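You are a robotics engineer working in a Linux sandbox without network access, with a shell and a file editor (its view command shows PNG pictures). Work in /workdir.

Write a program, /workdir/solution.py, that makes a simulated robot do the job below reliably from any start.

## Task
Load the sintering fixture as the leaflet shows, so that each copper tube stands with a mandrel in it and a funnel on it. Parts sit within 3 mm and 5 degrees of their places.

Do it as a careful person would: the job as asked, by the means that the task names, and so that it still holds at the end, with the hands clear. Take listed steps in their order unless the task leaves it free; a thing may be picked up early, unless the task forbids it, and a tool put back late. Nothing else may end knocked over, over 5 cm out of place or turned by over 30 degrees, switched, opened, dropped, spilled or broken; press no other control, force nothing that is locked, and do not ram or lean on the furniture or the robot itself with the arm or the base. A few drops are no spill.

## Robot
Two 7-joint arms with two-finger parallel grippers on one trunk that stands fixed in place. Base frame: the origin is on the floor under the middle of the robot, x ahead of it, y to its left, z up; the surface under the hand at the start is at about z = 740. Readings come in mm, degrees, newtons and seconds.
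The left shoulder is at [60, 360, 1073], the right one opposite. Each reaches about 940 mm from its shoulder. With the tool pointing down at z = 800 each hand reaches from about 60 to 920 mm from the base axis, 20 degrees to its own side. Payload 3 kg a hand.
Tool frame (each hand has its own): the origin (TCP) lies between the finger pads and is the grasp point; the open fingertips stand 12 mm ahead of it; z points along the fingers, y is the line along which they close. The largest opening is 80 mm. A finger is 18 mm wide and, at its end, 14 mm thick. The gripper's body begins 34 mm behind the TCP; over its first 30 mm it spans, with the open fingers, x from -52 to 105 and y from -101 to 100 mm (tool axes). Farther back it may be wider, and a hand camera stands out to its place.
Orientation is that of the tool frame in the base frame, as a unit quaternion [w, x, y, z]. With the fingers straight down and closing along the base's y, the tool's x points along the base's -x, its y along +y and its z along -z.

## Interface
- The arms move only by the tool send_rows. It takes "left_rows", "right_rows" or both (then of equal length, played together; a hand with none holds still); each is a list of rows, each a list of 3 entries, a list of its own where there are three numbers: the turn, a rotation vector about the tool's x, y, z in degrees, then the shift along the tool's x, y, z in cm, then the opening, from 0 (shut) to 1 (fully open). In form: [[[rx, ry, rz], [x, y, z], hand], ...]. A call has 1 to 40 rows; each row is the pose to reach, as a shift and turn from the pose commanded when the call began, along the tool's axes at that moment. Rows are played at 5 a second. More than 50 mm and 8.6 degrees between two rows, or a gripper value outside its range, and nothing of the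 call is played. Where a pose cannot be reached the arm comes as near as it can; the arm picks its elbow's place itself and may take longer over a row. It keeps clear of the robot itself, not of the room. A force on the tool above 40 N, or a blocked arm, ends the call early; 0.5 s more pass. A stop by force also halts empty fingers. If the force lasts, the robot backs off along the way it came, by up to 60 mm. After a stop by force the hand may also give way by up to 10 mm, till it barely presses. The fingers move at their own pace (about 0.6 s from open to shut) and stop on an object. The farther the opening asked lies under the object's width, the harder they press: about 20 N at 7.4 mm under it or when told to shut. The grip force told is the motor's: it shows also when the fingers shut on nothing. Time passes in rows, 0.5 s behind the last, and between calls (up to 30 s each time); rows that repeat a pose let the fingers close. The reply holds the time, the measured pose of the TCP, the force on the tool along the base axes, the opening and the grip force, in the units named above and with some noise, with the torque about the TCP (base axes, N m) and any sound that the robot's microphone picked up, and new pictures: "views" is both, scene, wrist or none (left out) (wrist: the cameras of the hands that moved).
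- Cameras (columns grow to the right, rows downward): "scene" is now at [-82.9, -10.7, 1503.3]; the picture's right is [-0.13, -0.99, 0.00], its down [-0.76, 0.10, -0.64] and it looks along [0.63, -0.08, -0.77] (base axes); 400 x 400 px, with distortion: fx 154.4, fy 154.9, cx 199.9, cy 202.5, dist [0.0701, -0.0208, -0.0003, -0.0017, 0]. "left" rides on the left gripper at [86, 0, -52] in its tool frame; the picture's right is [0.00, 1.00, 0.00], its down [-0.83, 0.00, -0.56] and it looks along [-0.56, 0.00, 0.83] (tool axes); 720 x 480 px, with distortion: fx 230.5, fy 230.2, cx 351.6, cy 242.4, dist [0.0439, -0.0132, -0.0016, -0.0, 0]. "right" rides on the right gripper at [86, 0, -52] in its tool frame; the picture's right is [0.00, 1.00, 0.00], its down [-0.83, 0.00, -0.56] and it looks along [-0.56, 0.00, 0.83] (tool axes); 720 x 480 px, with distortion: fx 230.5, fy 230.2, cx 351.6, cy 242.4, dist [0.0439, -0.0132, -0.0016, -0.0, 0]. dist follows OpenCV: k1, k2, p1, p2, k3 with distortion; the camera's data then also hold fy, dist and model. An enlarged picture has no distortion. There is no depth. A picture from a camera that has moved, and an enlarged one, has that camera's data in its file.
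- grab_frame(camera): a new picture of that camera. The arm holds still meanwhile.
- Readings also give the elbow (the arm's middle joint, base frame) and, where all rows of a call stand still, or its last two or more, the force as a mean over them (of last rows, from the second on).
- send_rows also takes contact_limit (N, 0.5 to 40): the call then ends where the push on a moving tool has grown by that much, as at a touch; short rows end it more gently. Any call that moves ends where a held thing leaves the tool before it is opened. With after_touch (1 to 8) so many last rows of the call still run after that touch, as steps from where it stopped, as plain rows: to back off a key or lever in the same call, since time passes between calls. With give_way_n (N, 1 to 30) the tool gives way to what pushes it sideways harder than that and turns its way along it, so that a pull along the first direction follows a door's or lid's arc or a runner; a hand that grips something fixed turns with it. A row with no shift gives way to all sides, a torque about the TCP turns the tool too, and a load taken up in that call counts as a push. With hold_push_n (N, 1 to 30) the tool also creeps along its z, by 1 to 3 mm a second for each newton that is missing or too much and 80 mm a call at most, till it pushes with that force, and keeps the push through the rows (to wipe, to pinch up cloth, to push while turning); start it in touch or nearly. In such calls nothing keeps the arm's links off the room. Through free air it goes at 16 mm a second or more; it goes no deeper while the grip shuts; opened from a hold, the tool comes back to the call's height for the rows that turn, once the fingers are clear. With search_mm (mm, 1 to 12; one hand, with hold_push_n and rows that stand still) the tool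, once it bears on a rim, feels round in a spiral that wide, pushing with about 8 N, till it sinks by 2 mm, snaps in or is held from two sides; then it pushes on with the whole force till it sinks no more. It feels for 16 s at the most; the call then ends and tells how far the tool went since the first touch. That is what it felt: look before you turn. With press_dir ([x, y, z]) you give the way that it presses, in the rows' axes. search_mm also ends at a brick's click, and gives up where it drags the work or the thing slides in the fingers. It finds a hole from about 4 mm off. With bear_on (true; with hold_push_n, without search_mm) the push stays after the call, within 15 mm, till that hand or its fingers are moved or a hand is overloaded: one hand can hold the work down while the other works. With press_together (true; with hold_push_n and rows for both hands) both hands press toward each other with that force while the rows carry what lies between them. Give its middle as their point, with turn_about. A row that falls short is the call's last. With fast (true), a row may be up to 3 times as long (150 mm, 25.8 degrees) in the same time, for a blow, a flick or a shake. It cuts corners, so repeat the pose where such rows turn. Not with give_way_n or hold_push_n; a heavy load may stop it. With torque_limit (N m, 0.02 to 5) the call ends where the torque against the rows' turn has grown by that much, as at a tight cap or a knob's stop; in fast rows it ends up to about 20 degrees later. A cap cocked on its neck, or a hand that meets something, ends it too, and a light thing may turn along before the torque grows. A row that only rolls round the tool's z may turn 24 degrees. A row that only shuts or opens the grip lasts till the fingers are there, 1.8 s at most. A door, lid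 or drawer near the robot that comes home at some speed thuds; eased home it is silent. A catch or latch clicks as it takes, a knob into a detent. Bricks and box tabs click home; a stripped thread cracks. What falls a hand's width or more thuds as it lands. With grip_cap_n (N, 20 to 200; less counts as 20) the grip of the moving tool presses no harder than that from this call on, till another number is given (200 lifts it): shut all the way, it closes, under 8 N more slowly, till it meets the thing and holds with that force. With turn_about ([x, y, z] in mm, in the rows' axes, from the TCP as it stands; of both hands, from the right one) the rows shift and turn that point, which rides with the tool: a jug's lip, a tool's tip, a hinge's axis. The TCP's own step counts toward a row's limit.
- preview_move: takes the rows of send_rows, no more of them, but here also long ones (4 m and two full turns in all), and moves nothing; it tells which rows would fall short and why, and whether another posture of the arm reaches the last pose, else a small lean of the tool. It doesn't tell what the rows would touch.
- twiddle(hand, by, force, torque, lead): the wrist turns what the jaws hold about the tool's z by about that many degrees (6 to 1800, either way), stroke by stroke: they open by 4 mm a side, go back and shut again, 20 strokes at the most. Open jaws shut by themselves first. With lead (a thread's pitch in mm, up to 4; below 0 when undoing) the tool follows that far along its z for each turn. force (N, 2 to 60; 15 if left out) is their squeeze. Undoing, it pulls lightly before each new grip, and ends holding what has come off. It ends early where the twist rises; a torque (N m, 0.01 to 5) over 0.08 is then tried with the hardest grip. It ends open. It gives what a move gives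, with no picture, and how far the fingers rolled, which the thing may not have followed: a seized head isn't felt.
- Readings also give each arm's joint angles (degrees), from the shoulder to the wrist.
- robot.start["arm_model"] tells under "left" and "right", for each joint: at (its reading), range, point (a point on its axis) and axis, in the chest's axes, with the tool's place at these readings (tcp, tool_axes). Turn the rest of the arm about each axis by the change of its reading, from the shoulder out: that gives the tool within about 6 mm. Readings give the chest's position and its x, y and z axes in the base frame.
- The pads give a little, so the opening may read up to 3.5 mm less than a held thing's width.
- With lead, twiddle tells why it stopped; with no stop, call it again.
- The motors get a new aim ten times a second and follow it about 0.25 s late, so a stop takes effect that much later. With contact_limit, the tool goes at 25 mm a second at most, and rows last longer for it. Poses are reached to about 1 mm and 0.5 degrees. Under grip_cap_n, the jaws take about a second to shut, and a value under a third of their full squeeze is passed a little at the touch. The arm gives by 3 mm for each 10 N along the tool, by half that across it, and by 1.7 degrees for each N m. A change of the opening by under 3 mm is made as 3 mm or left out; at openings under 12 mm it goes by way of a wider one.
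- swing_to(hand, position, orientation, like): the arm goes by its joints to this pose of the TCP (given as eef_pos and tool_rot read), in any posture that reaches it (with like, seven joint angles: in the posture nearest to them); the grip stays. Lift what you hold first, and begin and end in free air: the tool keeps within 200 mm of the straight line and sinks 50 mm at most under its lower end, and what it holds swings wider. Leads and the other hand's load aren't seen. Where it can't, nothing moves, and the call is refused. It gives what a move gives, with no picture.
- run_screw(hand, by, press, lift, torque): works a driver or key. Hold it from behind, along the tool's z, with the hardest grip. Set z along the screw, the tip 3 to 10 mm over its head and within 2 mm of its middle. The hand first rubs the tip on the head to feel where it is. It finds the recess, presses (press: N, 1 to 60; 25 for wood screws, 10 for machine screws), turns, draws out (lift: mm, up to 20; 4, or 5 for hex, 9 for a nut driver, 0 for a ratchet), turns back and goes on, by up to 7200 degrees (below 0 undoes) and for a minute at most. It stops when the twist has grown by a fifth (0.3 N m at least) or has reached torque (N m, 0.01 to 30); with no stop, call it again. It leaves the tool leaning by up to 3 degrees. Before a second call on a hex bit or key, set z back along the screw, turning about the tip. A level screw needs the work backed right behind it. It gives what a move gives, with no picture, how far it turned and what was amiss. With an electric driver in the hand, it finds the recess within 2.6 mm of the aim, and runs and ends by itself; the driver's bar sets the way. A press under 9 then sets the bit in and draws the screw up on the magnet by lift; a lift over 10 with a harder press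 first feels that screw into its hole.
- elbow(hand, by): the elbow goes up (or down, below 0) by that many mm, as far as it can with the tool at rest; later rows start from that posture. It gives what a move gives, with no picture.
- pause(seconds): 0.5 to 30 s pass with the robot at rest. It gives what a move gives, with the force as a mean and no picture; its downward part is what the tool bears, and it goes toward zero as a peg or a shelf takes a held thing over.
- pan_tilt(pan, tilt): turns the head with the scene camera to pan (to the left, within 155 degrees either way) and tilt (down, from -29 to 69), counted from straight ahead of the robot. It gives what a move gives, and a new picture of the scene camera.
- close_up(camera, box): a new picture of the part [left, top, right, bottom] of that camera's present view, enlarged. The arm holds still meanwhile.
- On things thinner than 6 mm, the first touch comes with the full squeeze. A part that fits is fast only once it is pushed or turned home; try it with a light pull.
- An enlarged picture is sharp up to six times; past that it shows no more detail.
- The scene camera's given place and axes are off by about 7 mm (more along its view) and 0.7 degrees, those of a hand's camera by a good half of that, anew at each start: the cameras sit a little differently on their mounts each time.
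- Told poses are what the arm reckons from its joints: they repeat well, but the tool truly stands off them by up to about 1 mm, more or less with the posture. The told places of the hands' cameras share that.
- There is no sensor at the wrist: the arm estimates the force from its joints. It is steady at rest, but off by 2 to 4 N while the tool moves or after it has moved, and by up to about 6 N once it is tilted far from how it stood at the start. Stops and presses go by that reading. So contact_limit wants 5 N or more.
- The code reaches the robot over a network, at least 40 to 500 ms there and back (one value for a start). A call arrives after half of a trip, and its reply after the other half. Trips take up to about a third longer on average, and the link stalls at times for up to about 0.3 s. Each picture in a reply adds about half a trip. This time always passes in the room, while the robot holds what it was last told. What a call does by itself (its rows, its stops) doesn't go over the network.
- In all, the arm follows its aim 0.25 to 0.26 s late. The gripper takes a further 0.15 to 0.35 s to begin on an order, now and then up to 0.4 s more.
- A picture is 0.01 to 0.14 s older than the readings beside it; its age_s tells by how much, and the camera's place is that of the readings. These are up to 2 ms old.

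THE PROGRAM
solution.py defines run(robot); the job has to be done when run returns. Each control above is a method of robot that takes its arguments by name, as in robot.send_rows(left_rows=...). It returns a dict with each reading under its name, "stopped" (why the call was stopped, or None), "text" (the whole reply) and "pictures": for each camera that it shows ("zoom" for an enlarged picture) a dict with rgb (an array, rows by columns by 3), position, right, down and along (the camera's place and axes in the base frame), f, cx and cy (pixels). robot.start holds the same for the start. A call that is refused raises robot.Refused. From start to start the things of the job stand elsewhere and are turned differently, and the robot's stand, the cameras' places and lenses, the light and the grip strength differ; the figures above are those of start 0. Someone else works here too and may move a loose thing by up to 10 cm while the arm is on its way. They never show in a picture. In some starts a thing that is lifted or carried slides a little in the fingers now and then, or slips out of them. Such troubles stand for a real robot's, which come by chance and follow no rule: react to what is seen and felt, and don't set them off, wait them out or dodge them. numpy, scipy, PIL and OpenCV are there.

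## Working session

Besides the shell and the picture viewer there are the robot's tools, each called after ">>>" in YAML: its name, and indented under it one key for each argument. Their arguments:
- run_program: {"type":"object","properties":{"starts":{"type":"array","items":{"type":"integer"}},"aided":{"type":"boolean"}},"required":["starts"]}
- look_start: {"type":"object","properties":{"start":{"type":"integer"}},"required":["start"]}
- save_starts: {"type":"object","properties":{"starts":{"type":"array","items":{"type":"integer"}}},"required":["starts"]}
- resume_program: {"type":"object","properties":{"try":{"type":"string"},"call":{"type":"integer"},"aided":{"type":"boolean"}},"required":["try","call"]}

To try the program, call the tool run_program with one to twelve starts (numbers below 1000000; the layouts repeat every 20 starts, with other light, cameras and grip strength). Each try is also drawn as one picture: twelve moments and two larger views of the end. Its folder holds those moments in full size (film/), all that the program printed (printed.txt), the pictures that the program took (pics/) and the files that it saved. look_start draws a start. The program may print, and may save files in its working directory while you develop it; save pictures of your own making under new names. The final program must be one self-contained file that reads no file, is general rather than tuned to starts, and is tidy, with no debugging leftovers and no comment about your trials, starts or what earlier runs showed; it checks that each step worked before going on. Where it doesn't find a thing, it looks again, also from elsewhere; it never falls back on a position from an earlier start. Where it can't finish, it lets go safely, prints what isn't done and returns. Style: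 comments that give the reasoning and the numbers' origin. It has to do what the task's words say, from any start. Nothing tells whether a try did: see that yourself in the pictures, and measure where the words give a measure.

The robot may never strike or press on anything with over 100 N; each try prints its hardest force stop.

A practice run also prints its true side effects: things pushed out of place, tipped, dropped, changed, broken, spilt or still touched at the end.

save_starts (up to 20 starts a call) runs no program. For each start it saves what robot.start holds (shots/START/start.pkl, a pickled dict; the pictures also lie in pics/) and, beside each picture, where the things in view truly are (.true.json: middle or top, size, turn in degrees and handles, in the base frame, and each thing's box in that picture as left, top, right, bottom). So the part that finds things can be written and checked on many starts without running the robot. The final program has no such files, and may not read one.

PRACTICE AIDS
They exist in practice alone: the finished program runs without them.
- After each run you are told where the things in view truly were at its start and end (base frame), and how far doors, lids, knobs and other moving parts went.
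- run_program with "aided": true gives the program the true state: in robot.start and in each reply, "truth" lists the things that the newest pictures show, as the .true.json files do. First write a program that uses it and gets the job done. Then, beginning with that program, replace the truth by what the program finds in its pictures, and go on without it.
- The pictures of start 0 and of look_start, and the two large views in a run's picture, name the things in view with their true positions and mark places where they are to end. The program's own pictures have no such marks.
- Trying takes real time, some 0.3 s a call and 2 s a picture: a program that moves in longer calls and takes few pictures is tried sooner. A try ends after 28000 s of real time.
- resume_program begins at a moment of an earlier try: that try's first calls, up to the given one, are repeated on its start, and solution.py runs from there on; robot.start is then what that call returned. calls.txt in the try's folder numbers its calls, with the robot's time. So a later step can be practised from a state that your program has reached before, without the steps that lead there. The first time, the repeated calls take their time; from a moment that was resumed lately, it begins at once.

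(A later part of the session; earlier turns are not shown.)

```bash
cd /workdir && cat src/b_vision.py
```

```text
# ------------------------------------------------------------------ pictures

# The hand camera in the tool frame, as the robot's description gives it; its axes are
# the picture's right, its down and the line of sight.
MOUNT = Pose((86, 0, -52), Rotation.from_matrix(
    [[0, -0.8268, -0.5625], [1, 0, 0], [0, -0.5625, 0.8268]]).as_matrix())


def finger_boxes(gap):
    """Both fingers as boxes (low corner, high corner) in the tool frame: the 18 x 14 mm
    ends, and the shanks, which step outward in two stages."""
    boxes = []
    for inner, outer, wide, back, front in ((0, 14, 9, -11, 12), (3, 20, 10, -21, -11), (7, 27, 11, -36, -21)):
        boxes.append(((-wide, gap / 2 + inner, back), (wide, gap / 2 + outer, front)))
        boxes.append(((-wide, -gap / 2 - outer, back), (wide, -gap / 2 - inner, front)))
    return np.array(boxes, float)


def told_camera(picture):
    axes = np.column_stack([picture[k] for k in ("right", "down", "along")])
    return Pose(picture["position"], Rotation.from_matrix(axes).as_matrix())


def pixels(lens, local):
    """Pixels of points given in the camera's frame (OpenCV's lens model)."""
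    depth = np.maximum(local[..., 2], 1e-3)
    x, y = local[..., 0] / depth, local[..., 1] / depth
    if "dist" in lens:
        k1, k2, p1, p2, _ = lens["dist"]
        r2 = np.minimum(x * x + y * y, 3.5)  # the polynomial folds back outside the picture
        gain = 1 + k1 * r2 + k2 * r2 * r2
        x, y = (x * gain + 2 * p1 * x * y + p2 * (r2 + 2 * x * x),
                y * gain + 2 * p2 * x * y + p1 * (r2 + 2 * y * y))
    return np.stack([lens["f"] * x + lens["cx"], lens.get("fy", lens["f"]) * y + lens["cy"]], -1)


def tones(rgb):
    """Brightness, blue against red and green against both, on a log scale, so that
    light and colour cast only shift them. The +12 keeps the grain in the darks down."""
    r, g, b = np.moveaxis(np.log(np.asarray(rgb, np.float32) + 12), -1, 0)
    return np.stack([(r + g + b) / 3, b - r, g - (r + b) / 2], -1)


def slopes(image, blur):
    smooth = cv2.GaussianBlur(image, (0, 0), blur)
    return [cv2.Sobel(smooth, cv2.CV_32F, dx, 1 - dx, ksize=3) / 8 for dx in (1, 0)]


def edge_field(du, dv, floor):
    """Edge direction as (cos, sin) of twice its normal's angle, times a strength that
    saturates at 1 above `floor`. Clutter averages to nothing against an outline, and a
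    faint true edge counts almost as much as a bold false one."""
    uu, vv, uv = (du * du).sum(-1), (dv * dv).sum(-1), (du * dv).sum(-1)
    return np.stack([uu - vv, 2 * uv], -1) / (uu + vv + floor ** 2)[..., None]


def sample(image, uv):
    return np.stack([map_coordinates(image[..., c], [uv[..., 1], uv[..., 0]], order=1, mode="nearest")
                     for c in range(image.shape[2])], -1)


class View:
    """One picture of a hand's camera, with where the tool stood for it."""

    FAINT = 0.008  # slope of a tone, per pixel, at which an edge stands out from the grain

    def __init__(self, picture, arm):
        self.lens, self.arm, self.gap = picture, arm, arm.gap
        self.told = told_camera(picture) @ MOUNT.inverse()
        self.tones = tones(picture["rgb"])
        self.du, self.dv = slopes(self.tones, 1.0)
        self.field = edge_field(self.du, self.dv, self.FAINT)

    @property
    def tool(self):
        return self.told.moved(self.arm.bias)

    @property
    def camera(self):
        return self.tool @ self.arm.mount

    def project(self, points):
        return pixels(self.lens, self.camera.into(points))

    def scale(self, point):
        """Pixels per mm at a point."""
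        return self.lens["f"] / max(self.camera.into(point)[2], 30.0)

    def sees(self, points):
        """Which points are in the picture and not behind the gripper."""
        local = self.camera.into(points)
        uv = pixels(self.lens, local)
        rows, columns = self.tones.shape[:2]
        seen = ((local[:, 2] > 20) & (uv > 3).all(1) & (uv < [columns - 4, rows - 4]).all(1)
                & (local[:, 1] < 0.82 * local[:, 2]))  # the gripper's body fills the lower margin
        eye = self.arm.mount.p
        near = np.flatnonzero(seen & (local[:, 1] > 0.2 * local[:, 2]))  # the fingers' part of the picture
        rays = self.tool.into(points[near]) - eye
        for box in finger_boxes(self.gap + 1):
            cuts = (box[:, None] - eye) / np.where(abs(rays) < 1e-9, 1e-9, rays)
            enter, leave = cuts.min(0).max(1), cuts.max(0).min(1)
            seen[near[(enter < leave) & (enter < 1)]] = False
        return seen

    def share(self, colour, points):
        """How much of a colour class there is at those of the points that are seen."""
        points = points[self.sees(points)]
        if not len(points):
            return 0.0
        return float(colour(sample(self.tones, self.project(points)) - self.arm.table_tone).mean())

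    def room(self):
        """A mask of the pixels that show the room rather than the gripper."""
        rows, columns = self.tones.shape[:2]
        mask = np.zeros((rows, columns), np.float32)
        mask[4:min(rows - 4, int(self.lens["cy"] + 0.82 * self.lens["f"])), 4:-4] = 1
        for box in finger_boxes(self.gap):
            corners = grid(*(box + [[-2], [2]]).T)
            cv2.fillConvexPoly(mask, cv2.convexHull(self.project(self.tool.out(corners)).astype(np.int32)), 0)
        return mask

    def redraw(self, image, points):
        """The image's values at a sheet of points (rows by columns by 3); 0 outside it."""
        uv = np.clip(self.project(points), -9, 9999).astype(np.float32)
        return cv2.remap(image, uv, None, cv2.INTER_LINEAR)


# ------------------------------------------------------------------ fitting a shape

class Trace:
    """The part of a shape's outline that one view should show."""

    def __init__(self, view, shape, pose, above):
        points, tangents, weights = shape.outline(pose.into(view.camera.p))
        world = pose.out(points)
        keep = world[:, 2] > above
        self.whole = weights[keep].sum()
        keep &= view.sees(world)
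        self.view, self.points, self.weights = view, points[keep], weights[keep]
        self.uv = view.project(world[keep])
        along = unit(view.project(pose.out(self.points + 0.1 * tangents[keep])) - self.uv)
        self.normals = np.c_[along[:, 1], -along[:, 0]]
        self.doubled = np.c_[self.normals[:, 0] ** 2 - self.normals[:, 1] ** 2, 2 * self.normals.prod(1)]

    def snap(self, window):
        """Finds the edge next to each point, at most `window` pixels off, to a fraction
        of a pixel. `agree` (0 to 1) tells how clear it is and how well it runs along."""
        offsets = np.arange(-window, window + 0.1, 0.5)
        line = self.uv[:, None] + offsets[:, None] * self.normals[:, None]
        n = self.normals[:, None]
        slope = np.linalg.norm(sample(self.view.du, line) * n[..., :1] + sample(self.view.dv, line) * n[..., 1:], axis=-1)
        left, middle, right = slope[:, :-2], slope[:, 1:-1], slope[:, 2:]
        peaks = (middle >= left) & (middle > right)
        merit = peaks * np.sqrt(middle) * np.exp(-(offsets[1:-1] / window) ** 2)
        best = np.arange(len(slope)), merit.argmax(1)
        a, b, c = left[best], middle[best], right[best]
        self.offsets = offsets[1:-1][best[1]] + np.clip(0.25 * (a - c) / np.minimum(a - 2 * b + c, -1e-9), -0.3, 0.3)
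        self.found = self.uv + self.offsets[:, None] * self.normals
        self.agree = peaks[best] * np.clip((sample(self.view.field, self.found) * self.doubled).sum(1), 0, 1)
        return self

    def misfit(self, pose):
        return ((self.view.project(pose.out(self.points)) - self.found) * self.normals).sum(1)


class Fit:
    """A fitted pose. `support` is the share of the visible outline that lies on edges."""

    def __init__(self, pose, traces, penalty=0.0):
        self.pose, self.traces = pose, traces
        weights = np.concatenate([t.weights for t in traces])
        hits = np.concatenate([t.agree * np.exp(-(t.offsets / 1.5) ** 2) for t in traces])
        self.seen = weights.sum() / max(sum(t.whole for t in traces), 1)
        self.support = float(hits @ weights / weights.sum()) if self.seen > 0.15 else 0.0
        self.merit = self.support - penalty


def search(views, shape, pose, about, spans, above, keep):
    """The best few nudges on a grid that reaches `spans` to either side."""
    traces = [Trace(view, shape, pose, above) for view in views]
    traces = [t for t in traces if len(t.points)]
    if not traces or not any(spans):
        return [np.zeros(6)]
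    # A grid step moves the outline by about `step` pixels; the edges are blurred to match.
    main = max(traces, key=lambda t: t.view.scale(pose.p))
    rates = np.array([np.percentile(np.linalg.norm(
        main.view.project(pose.nudged(e, about).out(main.points)) - main.uv, axis=1), 90) for e in np.eye(6)])
    step = 2.5
    while np.prod(2 * np.ceil(np.array(spans) * rates / step) + 1) > 15000:
        step *= 1.15
    counts = np.ceil(np.array(spans) * rates / step).astype(int)
    nudges = grid(*[np.linspace(-s, s, 2 * n + 1) for s, n in zip(spans, counts)])
    turns = turn(nudges[:, 3:]).astype(np.float32)
    score = np.zeros(len(nudges))
    for t in traces:
        field = cv2.GaussianBlur(t.view.field, (0, 0), 0.5 * step)
        field[[0, -1]], field[:, [0, -1]] = 0, 0
        some = slice(None, None, len(t.points) // 150 + 1)
        frame = t.view.camera.inverse() @ about
        local = about.into(pose.out(t.points[some])).astype(np.float32)
        local = (local @ turns.transpose(0, 2, 1) + nudges[:, None, :3]) @ frame.R.T + frame.p
        uv = np.clip(np.rint(pixels(t.view.lens, local)), 0, np.array(field.shape[1::-1]) - 1).astype(int)
        score += np.einsum("npk,pk->n", field[uv[..., 1], uv[..., 0]], t.doubled[some] * t.weights[some, None]) * some.step
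    best = []
    while len(best) < keep and score.max() > -np.inf:
        best.append(nudges[score.argmax()])
        score[(abs(nudges - best[-1]) * rates < 2.5 * step).all(1)] = -np.inf
    return best


def fit(views, shape, pose, spans, spread, about=None, above=-np.inf, keep=4):
    """Fits a shape near `pose`. Its six freedoms are shifts along and turns about the
    axes of `about`; `spans` is how far to search in each, and `spread` the standard
    deviation expected of each (0 holds it still). Edges under z = `above` are left out."""
    about = about or pose
    spread = np.array(spread, float)
    free = np.flatnonzero(spread)
    fits = []
    for nudge in search(views, shape, pose, about, spans, above, keep):
        nudge = nudge.copy()
        for window in (7, 5, 3, 3):
            now = pose.nudged(nudge, about)
            traces = [Trace(view, shape, now, above).snap(window) for view in views]
            errors = np.concatenate([t.misfit(now) for t in traces])
            rates = np.array([np.concatenate([t.misfit(pose.nudged(nudge + 0.05 * e, about)) for t in traces])
                              for e in np.eye(6)[free]]).T
            rates = (rates - errors[:, None]) / 0.05
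            # Neighbouring edge points err alike, so each is trusted to 1.5 pixels only.
            trust = np.concatenate([t.agree * t.weights for t in traces]) / 1.5 ** 2
            change = np.zeros(len(free))
            for _ in range(5):
                w = trust / (1 + ((errors + rates @ change) / (0.25 * window)) ** 2)
                change = -np.linalg.solve(rates.T * w @ rates + np.diag(spread[free] ** -2.0),
                                          rates.T @ (w * errors) + nudge[free] / spread[free] ** 2)
            nudge[free] += change
        now = pose.nudged(nudge, about)
        fits.append(Fit(now, [Trace(view, shape, now, above).snap(3) for view in views],
                        0.004 * np.sum((nudge[free] / spread[free]) ** 2)))
    return max(fits, key=lambda f: f.merit)


def fit_flat(views, shape, pose, along, across, swing):
    """Fits a thing that stands on the table or on the base."""
    spin = 0 if isinstance(shape, Turned) else swing
    return fit(views, shape, pose, (along, across, 0, 0, 0, spin), (along, across, 0.3, 0, 0, spin))


def calibrate(arm, views, base):
    """Corrects the camera's mount (told to some 4 mm and 0.4 degrees) from views of the
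    clamped base under several turns of the tool; returns the base's pose."""
    traces = []
    for view in views:
        found = fit([view], BASE, base, (14, 14, 0, 0, 0, 2.5), (9, 9, 4, 0.7, 0.7, 2))
        if found.support > 0.5:
            traces += found.traces
    if len(traces) < 4:
        return None
    spread = np.array([4, 4, 4, 0.5, 0.5, 0.5, 20, 20, 1, 5])

    def apply(x):
        arm.mount = MOUNT.nudged(x[:6], MOUNT)
        return upright([*(base.p[:2] + x[6:8]), TABLE + x[8]], base.yaw + x[9])

    def residuals(x):
        pose = apply(x)
        errors = np.concatenate([t.misfit(pose) * np.sqrt(t.agree) for t in traces])
        return np.r_[np.arcsinh(errors / 0.4) * 0.4, x / spread]

    x = least_squares(residuals, np.zeros(10)).x
    for _ in range(2):
        traces = [Trace(t.view, BASE, apply(x), -np.inf).snap(3) for t in traces]
        x = least_squares(residuals, x).x
    return apply(x)
```

```bash
cd /workdir && cat src/c_survey.py src/d_arm.py
```

```text
# ------------------------------------------------------------------ finding things on the table

# Colour classes, from 0 to 1, of tones relative to the table's.

def ramp(value, low, high):
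    return np.clip((value - low) / (high - low), 0, 1)


def black(tone):
    return ramp(tone[..., 0], -0.25, -0.6)


def steel(tone):
    return ramp(tone[..., 1], 0.02, 0.11) * ramp(tone[..., 1], 0.6, 0.4) * ramp(tone[..., 0], -0.8, -0.5)


def blue(tone):
    return ramp(tone[..., 1], 0.4, 0.7)


def copper(tone):
    return ramp(tone[..., 1], -0.25, -0.5)


def colourless(tone):
    return 1 - copper(tone) - blue(tone)


def table_tone(view):
    """The table fills most of the picture under the camera, so its tone is the median."""
    points = grid(np.arange(480, 760, 8.0), view.camera.p[1] * 0.5 + np.arange(-240, 240, 8.0), [TABLE])
    return np.median(sample(view.tones, view.project(points[view.sees(points)])), axis=0)


class Plan:
    """The table as seen from straight above, redrawn from wide views at a chosen height.
    What lies at that height falls on the same cells in all views; the rest smears."""

    CELL = 2.0
    XS, YS = np.arange(230, 1050, CELL), np.arange(-620, 570, CELL)

    def __init__(self, views):
        self.views, self.shape = views, (len(self.XS), len(self.YS))

    def mean(self, z, feature):
        """A feature of the redrawn tones, averaged over the views; near ones count most."""
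        points = grid(self.XS, self.YS, [z]).reshape(*self.shape, 3)
        total, weights = 0, 0.02
        for view in self.views:
            layer = view.redraw(np.dstack([view.tones - view.arm.table_tone, view.room()]).astype(np.float32), points)
            seen = cv2.erode(layer[..., 3], np.ones((5, 5)))
            weight = (seen * (400 / np.linalg.norm(points - view.camera.p, axis=-1)) ** 3)[..., None]
            total, weights = total + feature(layer[..., :3]) * weight, weights + weight
        return (total / weights).astype(np.float32)

    def peaks(self, score, count, apart):
        """The highest cells, as (row, column), at least `apart` mm from each other."""
        score, cells = score.copy(), []
        for _ in range(count):
            cells.append(np.unravel_index(score.argmax(), score.shape))
            cv2.circle(score, (int(cells[-1][1]), int(cells[-1][0])), int(apart / self.CELL), -9, -1)
        return cells

    def place(self, cell):
        return np.array([self.XS[cell[0]], self.YS[cell[1]], TABLE])

    def rectangles(self, size, colour, count):
        """Likely poses of a box's top face: edges all round it, and the right colour inside
        it but not beside it."""
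        maps = self.mean(TABLE + size[2], lambda image: np.dstack([edge_field(*slopes(image, 0.7), 0.02), colour(image)]))
        cosine, sine, tint = cv2.split(maps)
        a, b = size[0] / 2, size[1] / 2
        reach = int((np.hypot(a, b) + 14) / self.CELL)
        offsets = grid(*[np.arange(-reach, reach + 1) * self.CELL] * 2)
        best, yaws = np.full(self.shape, -9, np.float32), np.zeros(self.shape)

        def correlate(image, kernel):
            return cv2.filter2D(image, -1, kernel.reshape(2 * reach + 1, -1).astype(np.float32), borderType=cv2.BORDER_CONSTANT)

        for yaw in np.arange(0, 180, 180 / round(a / 2)):
            u, v = abs(offsets @ turn([0, 0, yaw])[:2, :2]).T
            sides = np.exp(-((v - b) / 2.5) ** 2) * (u < a)
            ends = np.exp(-((u - a) / 2.5) ** 2) * (v < b)
            edges = 0.6 * sides / sides.sum() - 0.4 * ends / ends.sum()
            inside = (u < a - 2) & (v < b - 2)
            beside = (u < a + 12) & (v < b + 12) & ((u > a + 3) | (v > b + 3))
            score = (correlate(cosine, edges * np.cos(np.radians(2 * yaw)))
                     - correlate(sine, edges * np.sin(np.radians(2 * yaw)))
                     + 0.5 * correlate(tint, inside / inside.sum() - beside / beside.sum()))
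            yaws[score > best] = yaw
            best = np.maximum(best, score)
        return [upright(self.place(cell), yaws[cell]) for cell in self.peaks(best, count, b)]

    def blobs(self, heights, colour, count):
        """Places over which the colour shows at all of these heights, with how fully."""
        score = np.mean([self.mean(TABLE + z, lambda image: colour(image)[..., None]) for z in heights], axis=0)
        score = cv2.GaussianBlur(score, (0, 0), 2.5)
        return [(upright(self.place(cell)), float(score[cell])) for cell in self.peaks(score, count, 30)]


def best_views(views, pose, count=4):
    """The views that show a place largest."""
    around = pose.out(grid([-30, 30], [-20, 20], [20]))
    return sorted(views, key=lambda v: (-v.sees(around).sum(), -v.scale(pose.p)))[:count]


def find_leaflet(views, base):
    """The leaflet's print agrees between the views only when they are redrawn on its own
    plane, so leaning planes behind the base are tried in turn."""
    us, vs = np.arange(-480, 480, 5.0), np.arange(15, 285, 5.0)
    sheet = LEAFLET.points(grid(us, vs)).reshape(len(us), len(vs), 3)
    prints = [np.tanh((cv2.GaussianBlur(v.tones[..., 0], (0, 0), 1.5) - cv2.GaussianBlur(v.tones[..., 0], (0, 0), 6)) / 0.15)
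              * v.room() for v in views]
    guesses = []
    for yaw, behind in grid(np.arange(-122, -57, 4.0), np.arange(40, 330, 8.0)):
        plane = upright(base.p + [behind, 0, 0], yaw)
        layers = np.array([view.redraw(image, plane.out(sheet)) for view, image in zip(views, prints)])
        agreement = np.convolve((layers.sum(0) ** 2 - (layers ** 2).sum(0)).sum(1), np.ones(80), "same")
        guesses.append((agreement.max(), upright(plane.out([us[agreement.argmax()], 0, 0]), yaw)))
    return fit_flat(views, LEAFLET, max(guesses, key=lambda g: g[0])[1], 45, 15, 4)

# ------------------------------------------------------------------ the arms

class Stance(Pose):
    """A tool pose with the fingers closing level. At yaw 0 and pitch 0 they point down
    and the camera is on the robot's side; pitch leans the gripper over to the camera's
    side. Yaw isn't wrapped, so that moves turn the wrist the way its range allows."""

    def __init__(self, p, yaw, pitch=0.0):
        super().__init__(p, turn([0, 0, yaw]) @ turn([0, 180 - pitch, 0]))
        self.heading, self.pitch = float(yaw), float(pitch)

    def at(self, p):
        return Stance(p, self.heading, self.pitch)

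    def moved(self, shift):
        return self.at(self.p + shift)

    def level(self, z):
        return self.at([*self.p[:2], z])

    def towards(self, other, share):
        return Stance(self.p + share * (other.p - self.p), self.heading + share * (other.heading - self.heading),
                      self.pitch + share * (other.pitch - self.pitch))


class Arm:
    """One arm with its gripper and camera. Its world is that of its camera's told places,
    which agree with each other best; the TCP's readings lie a mm or two off them."""

    def __init__(self, robot, name):
        self.robot, self.name = robot, name
        self.side = 1 if name == "left" else -1
        self.shoulder = np.array([60.0, 360.0 * self.side, 1073.0])
        self.mount, self.bias, self.table_tone = MOUNT, np.zeros(3), np.zeros(3)
        self.part = None  # what it holds
        self.lens = robot.start["pictures"][name]
        self.aim = told_camera(self.lens) @ MOUNT.inverse()  # the commanded pose
        self.offset = self.aim.p - robot.start[name + "_eef_pos"]
        self.note(robot.start)
        self.opening = min(self.gap, 80.0)
        yaw = self.unwrapped(bearing(self.aim.R[:, 1]) - 90, self.aim.p)
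        self.stance = Stance(self.aim.p, yaw, np.degrees(np.arctan2(-self.aim.R[2, 0], -self.aim.R[2, 2])))

    def note(self, reply):
        w, *xyz = reply[self.name + "_tool_rot"]
        self.tool = Pose(reply[self.name + "_eef_pos"] + self.offset, Rotation.from_quat([*xyz, w]).as_matrix())
        self.force = np.array(reply[self.name + "_wrist_force"])
        self.gap = float(reply[self.name + "_finger_gap"])

    def unwrapped(self, yaw, p):
        """The last joint's range (-209 to 119) is lopsided by 45 degrees about the
        direction in which the arm reaches."""
        middle = bearing(p - self.shoulder) - 45 * self.side
        return middle + wrap(yaw - middle)

    def strain(self, stance):
        """Under 0 where the pose is comfortably in reach, over 1 where it isn't reached.
        By the arm model the wrist's centre lies 207 mm up the tool's axis and 88 mm beside
        it, and the stretched arm holds it 719 mm from the shoulder."""
        v = stance.into(self.shoulder) + [0, 0, 207]
        span = np.hypot(v[2], np.hypot(v[0], v[1]) - 88)
        roll = stance.heading - bearing(stance.p - self.shoulder) + 45 * self.side
        bend = np.degrees(np.arcsin(np.clip(unit(stance.p - self.shoulder)[:2] @ -stance.R[:2, 2], -1, 1)))
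        return max((span - 660) / 45, (260 - span) / 60, (abs(roll) - 125) / 27, (bend - 30) / 20)

    def play(self, poses, **options):
        rows = [[turn_of(self.aim.R.T @ pose.R).tolist(), (self.aim.into(pose.p) / 10).tolist(), self.opening / 80]
                for pose in poses]
        reply = self.robot.send_rows(**{self.name + "_rows": rows}, **options)
        self.note(reply)
        if reply["stopped"] and "contact" not in str(options): log("STOP", self.name, self.tool.p, reply["stopped"][:150])  #DEV
        self.said = reply["text"]  #DEV
        return reply["stopped"]

    def go(self, *stances, pace=45.0, touch=None):
        """Moves through the stances on straight lines, `pace` mm a row, and tells whether
        it arrived. With `touch` it goes gently and stops at that force.

        Each call lands with a fresh error of about 0.4 mm and 0.2 degrees, so rows are
        reckoned from the commanded pose; chasing the reading would add two such errors."""
        path, last = [], self.stance.at(self.aim.p)
        askew = turn_of(last.R.T @ self.aim.R)
        for stance in stances:
            angle = np.hypot(stance.heading - last.heading, stance.pitch - last.pitch) + length(askew)
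            count = int(np.ceil(max(length(stance.p - last.p) / pace, angle / 8.0, 1e-6)))
            for share in np.arange(1, count + 1) / count:
                step = last.towards(stance, share)
                path.append((step, step @ Pose(R=turn((1 - share) * askew))))
            last, askew = stance, np.zeros(3)
        path.append(path[-1])  # a row at rest, so that a picture taken next is sharp and true
        for first in range(0, len(path), 40):
            part = path[first:first + 40]
            stopped = self.play([pose for _, pose in part], **({"contact_limit": touch} if touch else {}))
            if stopped:
                # The command now lies on the way, as far along as the tool got.
                way = [(self.stance, self.aim)] + part
                self.stance, near = min(way, key=lambda w: length(w[1].p - self.tool.p) + length(turn_of(w[1].R.T @ self.tool.R)))
                along = unit(part[-1][1].p - self.aim.p) if touch else None
                shift = self.tool.p - near.p
                self.aim = near.moved(shift if along is None else along * (shift @ along))
                self.stance = self.stance.at(self.aim.p)
                return False
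            self.stance, self.aim = part[-1]
        error = self.tool.p - self.aim.p
        if length(error) > 4 or length(turn_of(self.aim.R.T @ self.tool.R)) > 2:
            return False
        if not touch:
            self.aim = self.aim.moved(0.15 * error)  # takes out, slowly, what stops have left over
        return True

    def grip(self, opening):
        self.opening = float(np.clip(opening, 0, 80))
        self.play([self.aim] * 2)
        return self.gap

    def holds(self):
        """The pads give, so the gap may read up to 3.5 mm under the part's width."""
        return self.part is not None and -3.6 < self.gap - self.part.kind.width < 2

    def look(self, points=None, most=4.0):
        """A picture: the whole frame, or enlarged (`most` times at most) round the points."""
        if points is None:
            picture = self.robot.grab_frame(camera=self.name)["pictures"][self.name]
        else:
            frame = np.array(self.lens["rgb"].shape[1::-1], float)
            uv = np.clip(pixels(self.lens, (self.tool @ self.mount).into(points)), 0, frame)
            size = frame * min(1, max(1 / most, *(1.15 * np.ptp(uv, axis=0) / frame)))
            corner = np.clip((uv.min(0) + uv.max(0) - size) / 2, 0, frame - size)
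            box = [int(v) for v in (*corner, *(corner + size))]
            picture = self.robot.close_up(camera=self.name, box=box)["pictures"]["zoom"]
        view = View(picture, self)
        self.shift_world(0.3 * (view.tool.p - self.tool.p))
        return view

    def shift_world(self, by):
        self.offset, self.aim, self.tool = self.offset + by, self.aim.moved(by), self.tool.moved(by)
```

```bash
cd /workdir && cat src/e_plan.py
```

```text
# ------------------------------------------------------------------ the kit and the room round it

class Kind:
    """One kind of part. It is gripped `hold` above its underside, where it is `width` wide.
    Its seats lie at `xs` along the base; going down, its underside meets the fixture at
    the height `entry` and comes to rest at `rest`."""

    def __init__(self, name, shape, colour, width, hold, xs, entry, rest):
        self.name, self.shape, self.colour, self.width, self.hold = name, shape, colour, width, hold
        self.xs, self.entry, self.rest = xs, entry, rest
        self.opening = width + 14  # 7 mm of play for each finger
        self.rise = max(shape.height + 15, 60)  # the lift that takes it over its like


# In the leaflet's order. Each part is held as high as the pads allow, so that the fingers
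# stay above its neighbours; the bar so low that the fingertips just miss the table.
KIT = POSTS, BARS, TUBES, MANDRELS, FUNNELS = (
    Kind("post", POST, colourless, 18, 57, POST_X, 28, 10),
    Kind("guide bar", BAR, black, 36, 13.5, (0.0,), 91, 73),
    Kind("tube", TUBE, copper, 12, 97, TUBE_X, 85, 8),
    Kind("mandrel", MANDREL, colourless, 7, 120, TUBE_X, 118, 15.5),
    Kind("funnel", FUNNEL, blue, 34, 46, TUBE_X, 150.5, 85))

# The hand above its fingers, as boxes in the tool frame, measured with the other hand's
# camera: the body's slim front and its back, the box on one side, the camera on the other,
# the camera's stalk, and the wrist.
BODY = np.array([((-23, -102, -60), (23, 102, -34)), ((-33, -105, -150), (33, 105, -60)),
                 ((-53, -20, -90), (-22, 20, -44)), ((70, -20, -86), (108, 20, -44)),
                 ((30, -12, -105), (80, 12, -56)), ((-65, -65, -270), (65, 65, -110))], float)


class Thing:
    """Something in the room; its pose is None while it isn't known."""

    def __init__(self, shape, pose=None):
        self.shape, self.pose = shape, pose


class Part(Thing):
    def __init__(self, kind, stand=None, hole=None):
        super().__init__(kind.shape)
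        self.kind = kind
        self.stand, self.hole = stand, hole  # where it waits, and its pose in that stand
        self.grip = None                     # its pose in the tool's frame, while it is held
        self.seat = None                     # its place along the base, once it sits there


class Stand(Thing):
    def __init__(self, shape, kind, xs, floor):
        super().__init__(shape)
        self.kind = kind
        self.parts = [Part(kind, self, Pose((x, 0, floor))) for x in xs]

    def waiting(self):
        return [part for part in self.parts if part.stand is self]

    def loaded(self):
        return Group([(self.shape, Pose(), -1)] + [(p.shape, p.hole, self.shape.height) for p in self.waiting()])

    def put(self, pose):
        self.pose = pose
        for part in self.waiting():
            part.pose = pose and pose @ part.hole


def distance(boxes, points):
    """The least distance of the points from the boxes."""
    if not len(points):
        return np.inf
    outside = np.maximum(np.maximum(boxes[:, :1] - points, points - boxes[:, 1:]), 0)
    return float(np.sqrt((outside ** 2).sum(-1).min()))


def near(cloud, p, radius):
    return cloud[np.hypot(*(cloud[:, :2] - p[:2]).T) < radius]


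def clearance(stance, gap, cloud):
    """How far the hand is from the cloud and the table. The fingertips may come to 1 mm
    from the table, whose height is known well."""
    fingers = finger_boxes(gap)
    down = -stance.R[2]
    tips, body = (stance.p[2] - TABLE - (boxes * down).max(1).sum(1).max() for boxes in (fingers, BODY))
    return min(distance(np.vstack([fingers, BODY]), stance.into(cloud)), body, np.inf if tips > 1 else 0)


def effort(arm, stance, gap, cloud, rise):
    """The cost of working in a stance, and `rise` above it; infinite if it is out of
    reach or too tight."""
    strain = max(arm.strain(stance), arm.strain(stance.moved(rise * UP)))
    if strain > 0.9:
        return np.inf
    room = clearance(stance, gap, cloud)
    if room < 3:
        return np.inf
    askance = abs(stance.heading - bearing(stance.p - arm.shoulder))
    return 3 * max(strain + 0.3, 0) ** 2 + 3 * max(1 - room / 16, 0) ** 2 + abs(stance.pitch) / 24 + askance / 300


def course(shape, pose):
    """Which way a thing points on the table; None for a round one that stands."""
    if isinstance(shape, Turned):
        return bearing(pose.R[:, 2]) if pose.tilt > 20 and pose.tilt < 160 else None
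    return pose.yaw


def squared(grip):
    """A part's pose in the tool once the pads have centred it and squared it up."""
    axis = unit(grip.R[:, 2] * [1, 0, 1])
    return Pose(grip.p * [1, 0, 1], np.column_stack([np.cross([0, 1, 0], axis), [0, 1, 0], axis]))


class Way:
    """A way to pick a part up, and what it costs."""

    def __init__(self, cost=np.inf, arm=None, part=None, stance=None, opening=0.0):
        self.cost, self.arm, self.part, self.stance, self.opening = cost, arm, part, stance, opening

    def __lt__(self, other):
        return self.cost < other.cost


def grips(arm, part, pitch):
    """Ways that close the fingers across the part. Beside a tall neighbour the bar may be
    taken off its middle, or with wide fingers from 16 mm aside: closing slides it over."""
    pointing = course(part.shape, part.pose)
    headings = np.arange(0, 360, 15) if pointing is None else pointing + np.array([0, 180])
    shifts = grid([0, -18, 18, -32, 32], [0, -16, 16]) if part.kind is BARS else [(0, 0)]
    # Leaning dips a corner of the 18 mm wide fingertip.
    lowest = TABLE + 1.4 + 12 * np.cos(np.radians(pitch)) + 9 * abs(np.sin(np.radians(pitch)))
    for (along, aside), heading in itertools.product(shifts, headings):
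        point = part.pose.out([along, aside, part.kind.hold])
        point[2] = max(point[2], lowest)
        yield Way((along / 22) ** 2 + abs(aside) / 12, arm, part, Stance(point, arm.unwrapped(heading, point), pitch),
                  part.kind.opening + 1.8 * abs(aside))


def placing_stance(part, grip, goal, heading):
    """The stance near that heading which brings the part, held so, upright to the goal."""
    axis = grip.R[:, 2]
    stance = Stance(goal.p, heading, np.degrees(np.arctan2(-axis[0], -axis[2])))
    if part.kind is BARS:
        stance = Stance(goal.p, heading + wrap(goal.yaw - (stance @ grip).yaw, 180), stance.pitch)
    return stance.moved(-stance.R @ grip.p)


def best_placing(arm, part, grip, goal, cloud, heading):
    """The cheapest way to set the part down, coming from that heading: (cost, stance)."""
    headings = goal.yaw + np.arange(0, 360, 180 if part.kind is BARS else 15)
    stances = [placing_stance(part, grip, goal, arm.unwrapped(h, goal.p)) for h in headings]
    cloud = near(cloud, goal.p, 300)
    return min(((effort(arm, s, part.kind.opening, cloud, part.kind.rise) + abs(s.heading - heading) / 400, s)
                for s in stances), key=lambda option: option[0])


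def best_way(arms, part, goal, cloud):
    """The cheapest way to bring a part to a goal in one grip."""
    best, around = Way(), near(cloud, part.pose.p, 330)
    for pitch, arm in itertools.product((0, 12, -12, 24, -24, 36, -36, 48), arms):
        if abs(pitch) / 24 > best.cost:
            continue
        ways = list(grips(arm, part, pitch))
        for way in ways:
            way.cost += effort(arm, way.stance, way.opening, around, part.kind.rise)
        for way in sorted(ways)[:1 if course(part.shape, part.pose) is None else 3]:
            if way < best:
                grip = squared(way.stance.inverse() @ part.pose)
                way.cost += best_placing(arm, part, grip, goal, cloud, way.stance.heading)[0]
                best = min(best, way)
    return best
```

```bash
cd /workdir && cat src/f_job.py src/z_dev.py
```

```text
# ------------------------------------------------------------------ the job

class GiveUp(Exception):
    """The job can't go on."""


class Slipped(Exception):
    """The part has left the fingers."""


class Job:
    TOUCH = 7.0  # over the 2 to 4 N by which a moving arm misjudges its force
    HOVER = 22.0  # from the held part's underside to the fixture, for the last look

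    def __init__(self, robot):
        self.arms = [Arm(robot, "left"), Arm(robot, "right")]
        self.base, self.leaflet = Thing(BASE), Thing(LEAFLET)
        self.stands = [Stand(LONG_STAND, TUBES, (-44, 0, 44), 6), Stand(LONG_STAND, MANDRELS, (-44, 0, 44), 6),
                       Stand(SHORT_STAND, POSTS, (-22, 22), 12)]
        self.parts = [part for stand in self.stands for part in stand.parts]
        self.parts += [Part(BARS)] + [Part(FUNNELS) for _ in FUNNELS.xs]

    # ---- what is where

    def cloud(self, without=None):
        """Surface points of everything known. Cartons line the table's far edge, 280 mm
        behind the base or more; they count as a wall."""
        things = [self.base, self.leaflet, *self.stands, *self.parts]
        clouds = [t.pose.out(t.shape.skin) for t in things if t.pose and t is not without]
        clouds += [self.base.pose.out(CLAMP.skin + [x, 0, 0]) for x in (-128, 128)]
        clouds.append(grid([self.base.pose.p[0] + 280], spaced(-600, 600, 15), TABLE + spaced(0, 120, 15)))
        return np.vstack(clouds)

    def seat_pose(self, kind, x, base=None):
        return (base or self.base.pose) @ Pose((x, 0, kind.rest))

    def fixture(self):
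        """The base with what is seated on it, each part from where it comes out of the last."""
        hidden_under = {POSTS: 28, BARS: 0, TUBES: 85, MANDRELS: 118, FUNNELS: 0}
        return Group([(BASE, Pose(), -1)] + [(p.shape, Pose((p.seat, 0, p.kind.rest)), hidden_under[p.kind])
                                             for p in self.parts if p.seat is not None])

    # ---- moving

    def park(self, arm):
        place = Stance([340, 500 * arm.side, 1090], 0)
        if length(arm.stance.p - place.p) > 5:
            arm.go(arm.stance.level(max(arm.stance.p[2], 1040)), place)

    def use(self, arm):
        for other in self.arms:
            if other is not arm:
                self.park(other)

    def room(self, arm, stances, cloud):
        """The least clearance of the hand and its load along a path."""
        least = np.inf
        for start, end in zip(stances, stances[1:]):
            for share in spaced(0, 1, 1 / (1 + length(end.p - start.p) / 20 + abs(end.heading - start.heading) / 10)):
                stance = start.towards(end, share)
                close = near(cloud, stance.p, 260)
                least = min(least, clearance(stance, max(arm.gap, arm.opening), close))
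                if arm.part:
                    skin = arm.part.shape.skin
                    least = min(least, distance(np.array([[skin.min(0), skin.max(0)]]), (stance @ arm.part.grip).into(close)))
        return least

    def travel(self, arm, goal):
        """Up, across and down; as low as leaves 20 mm all round, so that a fall is short."""
        start, cloud, paths = arm.stance, self.cloud(arm.part), []
        lowest = max(start.p[2], goal.p[2])
        for z, detour in grid(np.arange(lowest, max(lowest + 1, 1110), 12), [0, 130]):
            path = [start.level(z), start.towards(goal, 0.5).level(z).moved([-detour, 0, 0]), goal.level(z)]
            if not detour or z > lowest + 70:
                paths.append((self.room(arm, path, cloud[cloud[:, 2] > z - 200]), path))
                if paths[-1][0] > 20:
                    break
        path = max(paths, key=lambda option: option[0])[1]
        return self.move(arm, *path, goal, pace=35 if arm.part else 45)

    def move(self, arm, *stances, **how):
        arrived = arm.go(*stances, **how)
        if arm.part and not arm.holds():
            raise Slipped
        return arrived

    # ---- finding things

    def find_base(self):
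        """Finds the base in a wide view of each hand, and calibrates both cameras on it."""
        for x, y, z in ((470, 230, 1090), (400, 190, 1110), (500, 280, 1060)):
            for arm in self.arms:
                arm.go(arm.stance.level(max(z, arm.stance.p[2])), Stance([x, y * arm.side - 25, z], 0))
            views = [arm.look() for arm in self.arms]
            for view in views:
                view.arm.table_tone = table_tone(view)
            guesses = [pose for view in views for pose in Plan([view]).rectangles(BASE.size, black, 5)]
            fits = [[fit_flat([view], BASE, pose, 15, 15, 4) for view in views] for pose in guesses]
            found = max(max(fits, key=lambda pair: sum(f.support for f in pair)), key=lambda f: f.support)
            log("base", found.pose.p, found.support, sorted(round(sum(f.support for f in p), 2) for p in fits)[::-1][:5])  #DEV
            if found.support < 0.5:
                continue
            poses = [self.calibrate(arm, found.pose, views) for arm in self.arms]
            if all(poses):
                # Each arm is off by a mm or so in its own way; both are brought to one base.
                middle = np.mean([pose.p for pose in poses], axis=0)
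                self.base.pose = upright([*middle[:2], TABLE], 90 + np.mean([wrap(pose.yaw - 90, 180) for pose in poses]))
                for arm, pose in zip(self.arms, poses):
                    arm.bias = self.base.pose.p - pose.p
                    arm.shift_world(arm.bias)
                    log("cal", arm.name, (MOUNT.inverse() @ arm.mount).p, arm.bias, self.base.pose.p, self.base.pose.yaw)  #DEV
                return views
        raise GiveUp("the fixture's base wasn't found")

    def calibrate(self, arm, base, wide):
        """Views the base under six turns of the tool, from above all parts and well short
        of the leaflet. Some wide views are added to `wide` on the way."""
        corners = base.out(grid([-130, 130], [-45, 45], [0, 30]))
        self.use(arm)
        reach = (base.p - arm.shoulder) * [1, 1, 0]
        point = base.p - unit(reach) * max(100, length(reach) - 640)
        views = []
        for yaw, pitch, z in ((15, 0, 1070), (0, 20, 960), (55, 0, 960), (0, -22, 960), (-75, 0, 960), (-20, 0, 1030)):
            arm.go(Stance([*point[:2], z], bearing(reach) + yaw * arm.side, pitch))
            views.append(arm.look(corners))
            if yaw not in (0, 15):
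                wide.append(arm.look())
        arm.go(Stance([480, 330 * arm.side - 25, 1090], 0))
        wide.append(arm.look())
        return calibrate(arm, views, base)

    def overview(self, turn_no):
        """Fresh wide views of the whole table, from other places each turn."""
        views = []
        for arm in self.arms:
            self.use(arm)
            for x, y, yaw in ((430, 30, -15), (540, 200, 25), (440, 400, -20)):
                place = Stance([x + 40 * (turn_no % 3 - 1), y * arm.side - 30, 1060], (yaw + 20 * (turn_no % 2)) * arm.side)
                self.travel(arm, place)
                views.append(arm.look())
        return views

    def find(self, thing, views):
        """Looks in wide views for a stand, the bar or a funnel, where nothing else is known."""
        plan, shape = Plan(views), thing.shape
        if isinstance(thing, Stand):
            shape, axes = thing.loaded(), np.vstack([p.hole.out(grid([0], [0], [40, 50, 60])) for p in thing.waiting()])
            guesses = [upright(pose.p, pose.yaw + flip) for pose in plan.rectangles(thing.shape.size, steel, 5) for flip in (0, 180)]
        elif thing.kind is BARS:
            guesses, axes = plan.rectangles(BAR.size, black, 4), grid(spaced(-104, 104, 8), [-12, 12], [12])
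        else:
            guesses, axes = [pose for pose, score in plan.blobs((12, 24, 36, 48), blue, 6) if score > 0.6], grid([0], [0], [10, 25, 40])
        taken, best = self.cloud(), (0.0, None)
        for guess in guesses:
            if not len(near(taken, guess.p, 15)):
                chosen = best_views(views, guess)
                found = fit_flat(chosen, shape, guess, 8, 8, 5)
                tint = np.mean([view.share(thing.kind.colour, found.pose.out(axes)) for view in chosen])
                best = max(best, (found.support + 0.4 * tint, found.pose), key=lambda option: option[0])
        log("find", thing.kind.name, best[0], best[1] and best[1].p)  #DEV
        return best[1] if best[0] > 0.6 else None

    def survey(self, views=None):
        """Finds whatever isn't known, looking again from elsewhere if need be."""
        for turn_no in range(4):
            missing = [s for s in self.stands if not s.pose and s.waiting()]
            missing += [p for p in self.parts if not p.pose and not p.stand]
            if not missing and self.leaflet.pose:
                return
            views = views or self.overview(turn_no)
            if not self.leaflet.pose:
                found = find_leaflet(views, self.base.pose)
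                log("leaflet", found.pose.p, found.pose.yaw, found.support)  #DEV
                self.leaflet.pose = found.pose if found.support > 0.3 else None
            for thing in missing:
                if isinstance(thing, Stand):
                    thing.put(self.find(thing, views))
                elif thing.kind not in (BARS, FUNNELS): raise GiveUp("lost")  #DEV
                elif not thing.stand:
                    thing.pose = self.find(thing, views)
            views = None

    # ---- picking

    def sight(self, arm, part):
        """Measures a waiting part from above it; forgets its place if it isn't there."""
        if part.stand:
            stand = part.stand
            view = arm.look(np.vstack([t.pose.out(t.shape.skin) for t in (stand, *stand.waiting())]))
            found = fit_flat([view], stand.loaded(), stand.pose, 60, 15, 6)
            stand.put(found.pose if found.support > 0.35 else None)
            log("  stand", found.pose.p, found.support, tag=(view, found))  #DEV
            if stand.pose:
                found = fit([view], part.shape, part.pose, (0,) * 6, (0.7, 0.7, 0.5, 1, 1, 0), above=TABLE + stand.shape.height)
                if found.support < 0.3:
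                    part.stand = part.pose = None
        else:
            view = arm.look(part.pose.out(part.shape.skin), most=2.5)
            found = fit_flat([view], part.shape, part.pose, 110 if part.kind is BARS else 15, 15, 6)
            part.pose = found.pose if found.support > 0.35 else None
        log("  sight", found.pose.p, found.support, tag=(view, found))  #DEV
        return part.pose is not None

    def steady(self, arm, part):
        """Measures the part between the open fingers. In its hole it may lean a little."""
        view = arm.look(part.pose.out(part.shape.skin))
        lean, spin = (1.0, 0) if part.stand else (0, 2 if part.kind is BARS else 0)
        found = fit([view], part.shape, part.pose, (5, 5, 0, 0, 0, spin), (3, 3, 0.3, lean, lean, spin),
                    above=TABLE + LONG_STAND.height if part.stand else -np.inf)
        log("  steady", found.pose.p - part.pose.p, found.pose.tilt, found.support, tag=(view, found))  #DEV
        if found.support > 0.35:
            part.pose = found.pose
        return found.support > 0.35

    def pick(self, way):
        """Takes hold of the part and draws it up; tells whether it has it."""
        arm, part, planned = way.arm, way.part, way.part.pose

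        def stance():
            """The planned stance, carried along with what the looks have found since."""
            pointing = course(part.shape, planned)
            swing = 0 if pointing is None else wrap(course(part.shape, part.pose) - pointing)
            return Stance(part.pose.out(planned.into(way.stance.p)), way.stance.heading + swing, way.stance.pitch)

        log("pick", part.kind.name, arm.name, way.cost, way.stance.p, way.stance.heading, way.stance.pitch)  #DEV
        self.use(arm)
        arm.opening = way.opening
        above = planned.out(part.shape.skin)[:, 2].max() + 45
        self.travel(arm, way.stance.level(above))
        if not self.sight(arm, part) or length(stance().p - way.stance.p) > 6:
            return False
        arm.go(stance().level(above - 25))
        if not any(arm.go(stance(), touch=self.TOUCH) for _ in range(2)) or not self.steady(arm, part):
            arm.go(arm.stance.level(above))
            return False
        if length(stance().p - arm.tool.p) > 1.5:
            arm.go(stance(), touch=self.TOUCH)
        arm.grip(0)
        arm.part, part.grip = part, squared(arm.tool.inverse() @ part.pose)
        log("  grip", arm.gap, part.grip.p, arm.force)  #DEV
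        if not arm.holds():
            self.release(arm, way.opening)
            arm.go(arm.stance.level(above))
            return False
        part.stand = part.seat = None
        self.move(arm, arm.stance.moved(45 * UP), pace=12)
        return True

    def release(self, arm, opening):
        arm.part = None
        arm.grip(opening)

    def in_hand(self, arm, also=()):
        """Measures how the part sits in the fingers, and returns the view. It can slide
        along the pads and swing about their axis; that is believed if it fits clearly better."""
        part = arm.part
        view = arm.look(np.vstack([(arm.tool @ part.grip).out(part.shape.skin), *also]))
        expected = view.tool @ part.grip
        firm = fit([view], part.shape, expected, (0,) * 6, (0.7, 0.4, 0.7, 0.3, 0.5, 0.3), view.tool)
        slid = fit([view], part.shape, expected, (3, 0, 15, 0, 12, 0), (2, 0.4, 8, 0.3, 6, 0.3), view.tool)
        found = slid if slid.support > firm.support + 0.05 else firm
        log("  hand", "SLID" if found is slid else "", (view.tool.inverse() @ firm.pose).p - part.grip.p, firm.support, (view.tool.inverse() @ slid.pose).p - part.grip.p, slid.support, tag=(view, found))  #DEV
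        part.grip = view.tool.inverse() @ found.pose
        return view

    # ---- placing

    def sight_seat(self, view, kind, x):
        """The seat as this arm sees it from here. A mandrel or a funnel has to meet the
        top of its tube, which has a mm of play."""
        found = fit([view], self.fixture(), self.base.pose, (3, 3, 0, 0, 0, 0), (1, 1, 0.3, 0, 0, 0.15))
        base = found.pose if found.support > 0.3 else self.base.pose
        seat = self.seat_pose(kind, x, base)
        log("  seat", base.p - self.base.pose.p, found.support, tag=(view, found))  #DEV
        if kind in (MANDRELS, FUNNELS):
            tube = self.seat_pose(TUBES, x, base)
            found = fit([view], TUBE, tube, (0,) * 6, (0.2, 0.2, 0.2, 0.5, 0.5, 0), above=TABLE + TUBES.entry)
            log("  tube top", found.pose.out(TUBE.height * UP) - tube.out(TUBE.height * UP), found.support, tag=(view, found))  #DEV
            if found.support > 0.4:
                seat = seat.moved(0.7 * (found.pose.out(TUBE.height * UP) - tube.out(TUBE.height * UP)) * [1, 1, 0])
        return seat

    def put(self, arm, goal, x=None):
        """Sets the held part down: in its seat at `x`, or else on the table."""
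        part, kind = arm.part, arm.part.kind
        drop = 0 if x is None else kind.entry - kind.rest
        self.in_hand(arm)
        for attempt in range(4):
            cost, stance = best_placing(arm, part, part.grip, goal, self.cloud(part), arm.stance.heading)
            hover, aim = stance.moved((drop + self.HOVER) * UP), goal
            log(" put", x, cost, stance.heading, stance.pitch)  #DEV
            # The bar hides the fixture from the camera, so that is looked at from beside it.
            self.travel(arm, hover.moved([-65, 0, 0]) if kind is BARS and x is not None else hover)
            view = self.in_hand(arm, goal.out(grid([-55, 55], [-35, 35], [drop])))
            if x is not None:
                aim = self.sight_seat(view, kind, x)
            stance = placing_stance(part, part.grip, aim, stance.heading)
            self.move(arm, stance.moved((drop + self.HOVER) * UP), stance.moved((drop + 8) * UP))
            for _ in range(2):
                self.move(arm, stance.moved(-3 * UP), touch=self.TOUCH + attempt)
                short = (arm.tool @ part.grip).p[2] - aim.p[2]
                log("  down", short, (arm.tool @ part.grip).p - aim.p, arm.force)  #DEV
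                if short < 2:
                    break
            if short < 2:
                part.pose, part.seat = aim, x
                self.release(arm, kind.opening)
                arm.go(arm.stance.level(aim.p[2] + part.shape.height + 40), pace=20)
                return
            self.move(arm, arm.stance.level(hover.p[2]), pace=20)
        raise GiveUp(f"a {kind.name} wouldn't go into its place")

    def check(self, arm, part):
        """Looks whether a part that was just let go is where it should be."""
        view = arm.look(part.pose.out(part.shape.skin), most=3)
        hidden = {POSTS: 28, TUBES: 85, MANDRELS: 118}.get(part.kind, 0) if part.seat is not None else 0
        found = fit([view], part.shape, part.pose, (2, 2, 8, 0, 0, 0), (0.8, 0.8, 4, 0.7, 0.7, 0.5), above=TABLE + hidden - 1)
        log("  check", found.pose.p - part.pose.p, found.pose.tilt, found.support, tag=(view, found))  #DEV

    # ---- the steps

    def free_spot(self, part):
        """An empty place on the table before the base, handy for both arms."""
        cloud = self.cloud(part)[::3, :2]
        spots = [upright([*xy, TABLE], self.base.pose.yaw) for xy in grid(np.arange(370, 640, 20), np.arange(-420, 380, 20))]
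        outline = grid([-100, -50, 0, 50, 100], [0], [0]) if part.kind is BARS else np.zeros((1, 3))

        def merit(spot):
            space = np.linalg.norm(spot.out(outline)[:, None, :2] - cloud, axis=-1).min()
            return min(space, 115) - 0.08 * length(spot.p - [470, 0.4 * part.pose.p[1], TABLE])

        return max(spots, key=merit)

    def carry(self, way, goal, x=None):
        part, stand, origin = way.part, way.part.stand, way.part.pose
        try:
            if self.pick(way):
                self.put(way.arm, goal, x)
                self.check(way.arm, part)
                return True
        except Slipped:
            log("SLIPPED", way.arm.tool.p, way.arm.tool.p - way.stance.p, way.arm.gap, [l for l in way.arm.said.split("\n") if "sound" in l or "heard" in l or "thud" in l])  #DEV
            way.arm.look()  #DEV
            self.release(way.arm, part.kind.opening)
            way.arm.go(way.arm.stance.moved(40 * UP))
            way.arm.look()  #DEV
            if length((way.arm.tool.p - way.stance.p)[:2]) < 15:
                part.stand, part.pose = stand, origin
            else:
                part.pose = None
        return False

    def clear_the_way(self):
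        """The bar or a funnel may stand so near the base that the hand couldn't get at it
        once the fixture has grown. Such a part is moved to a free spot first."""
        for part in self.parts:
            if part.kind in (BARS, FUNNELS):
                for _ in range(3):
                    self.survey()
                    if not part.pose:
                        break
                    grown = [self.seat_pose(kind, x).out(kind.shape.skin) for kind in KIT[:KIT.index(part.kind)] for x in kind.xs]
                    later = best_way(self.arms, part, self.seat_pose(part.kind, 0), np.vstack([self.cloud(part), *grown]))
                    if later.cost < 3 or length(part.pose.p - self.base.pose.p) > 230:
                        break
                    spot = self.free_spot(part)
                    now = best_way(self.arms, part, spot, self.cloud(part))
                    log("early", part.kind.name, later.cost, now.cost, spot.p)  #DEV
                    if now.cost + 1 > later.cost or self.carry(now, spot):
                        break

    def install(self, kind):
        """Fills the seats of one kind, the most awkward seat first, each with the handiest part."""
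        for _ in range(len(kind.xs) + 7):
            self.survey()
            empty = [x for x in kind.xs if not any(p.kind is kind and p.seat == x for p in self.parts)]
            loose = [p for p in self.parts if p.kind is kind and p.pose and p.seat is None]
            if not empty:
                return
            if not loose:
                break
            ways = {x: min(best_way(self.arms, p, self.seat_pose(kind, x), self.cloud(p)) for p in loose) for x in empty}
            x = max(ways, key=lambda x: ways[x].cost if ways[x].part else -1)
            if ways[x].part:
                self.carry(ways[x], self.seat_pose(kind, x), x)
            elif kind in (BARS, FUNNELS):
                spot = self.free_spot(loose[0])
                way = min(best_way(self.arms, p, spot, self.cloud(p)) for p in loose)
                if way.part:
                    self.carry(way, spot)
        raise GiveUp(f"not every {kind.name} could be found and seated")

    def work(self):
        self.survey(self.find_base())
        self.clear_the_way()
        for kind in KIT:
            self.install(kind)


def run(robot):
    job = Job(robot)
    try:
        job.work()
        print("The fixture is loaded.")
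    except GiveUp as reason:
        print(f"Not finished: {reason}.")
    for arm in job.arms:
        job.park(arm)

import pickle, os, traceback  #DEV
_LOG, _TAGS, _N = [], [], [0, 0.0]  #DEV
def log(*a, tag=None):  #DEV
    def f(x):  #DEV
        if isinstance(x, np.ndarray): return "[" + " ".join(f"{v:.1f}" for v in x) + "]"  #DEV
        return f"{x:.2f}" if isinstance(x, (float, np.floating)) else str(x)  #DEV
    _LOG.append(f"{_N[0]:3d} {_N[1]:5.0f} " + " ".join(f(x) for x in a))  #DEV
    if tag: _TAGS.append(dict(line=_LOG[-1], n=tag[0].lens.get("n"), arm=tag[0].arm.name, gap=tag[0].gap, mount=(tag[0].arm.mount.p, tag[0].arm.mount.R), bias=tag[0].arm.bias, tone=tag[0].arm.table_tone, pose=(tag[1].pose.p, tag[1].pose.R), uv=np.vstack([t.uv for t in tag[1].traces])))  #DEV
class _Rec:  #DEV
    def __init__(s, r): s.r, s.start, s.Refused, s.calls = r, r.start, r.Refused, []  #DEV
    def __getattr__(s, name):  #DEV
        def call(**k):  #DEV
            rep = getattr(s.r, name)(**k); _N[0] += 1; _N[1] = rep.get("clock", _N[1])  #DEV
            for p in (rep.get("pictures") or {}).values(): p["n"] = _N[0]  #DEV
            s.calls.append((name, k, {**rep, "pictures": {c: {a: b for a, b in p.items() if a != "rgb"} for c, p in (rep.get("pictures") or {}).items()}}))  #DEV
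            return rep  #DEV
        return call  #DEV
_run = run  #DEV
def run(robot):  #DEV
    rec = _Rec(robot)  #DEV
    try: _run(rec)  #DEV
    except Exception: print(traceback.format_exc()[-900:])  #DEV
    open("log.txt", "w").write("\n".join(_LOG) + "\n"); pickle.dump((rec.start, rec.calls, _TAGS), open("rec.pkl", "wb"))  #DEV
```

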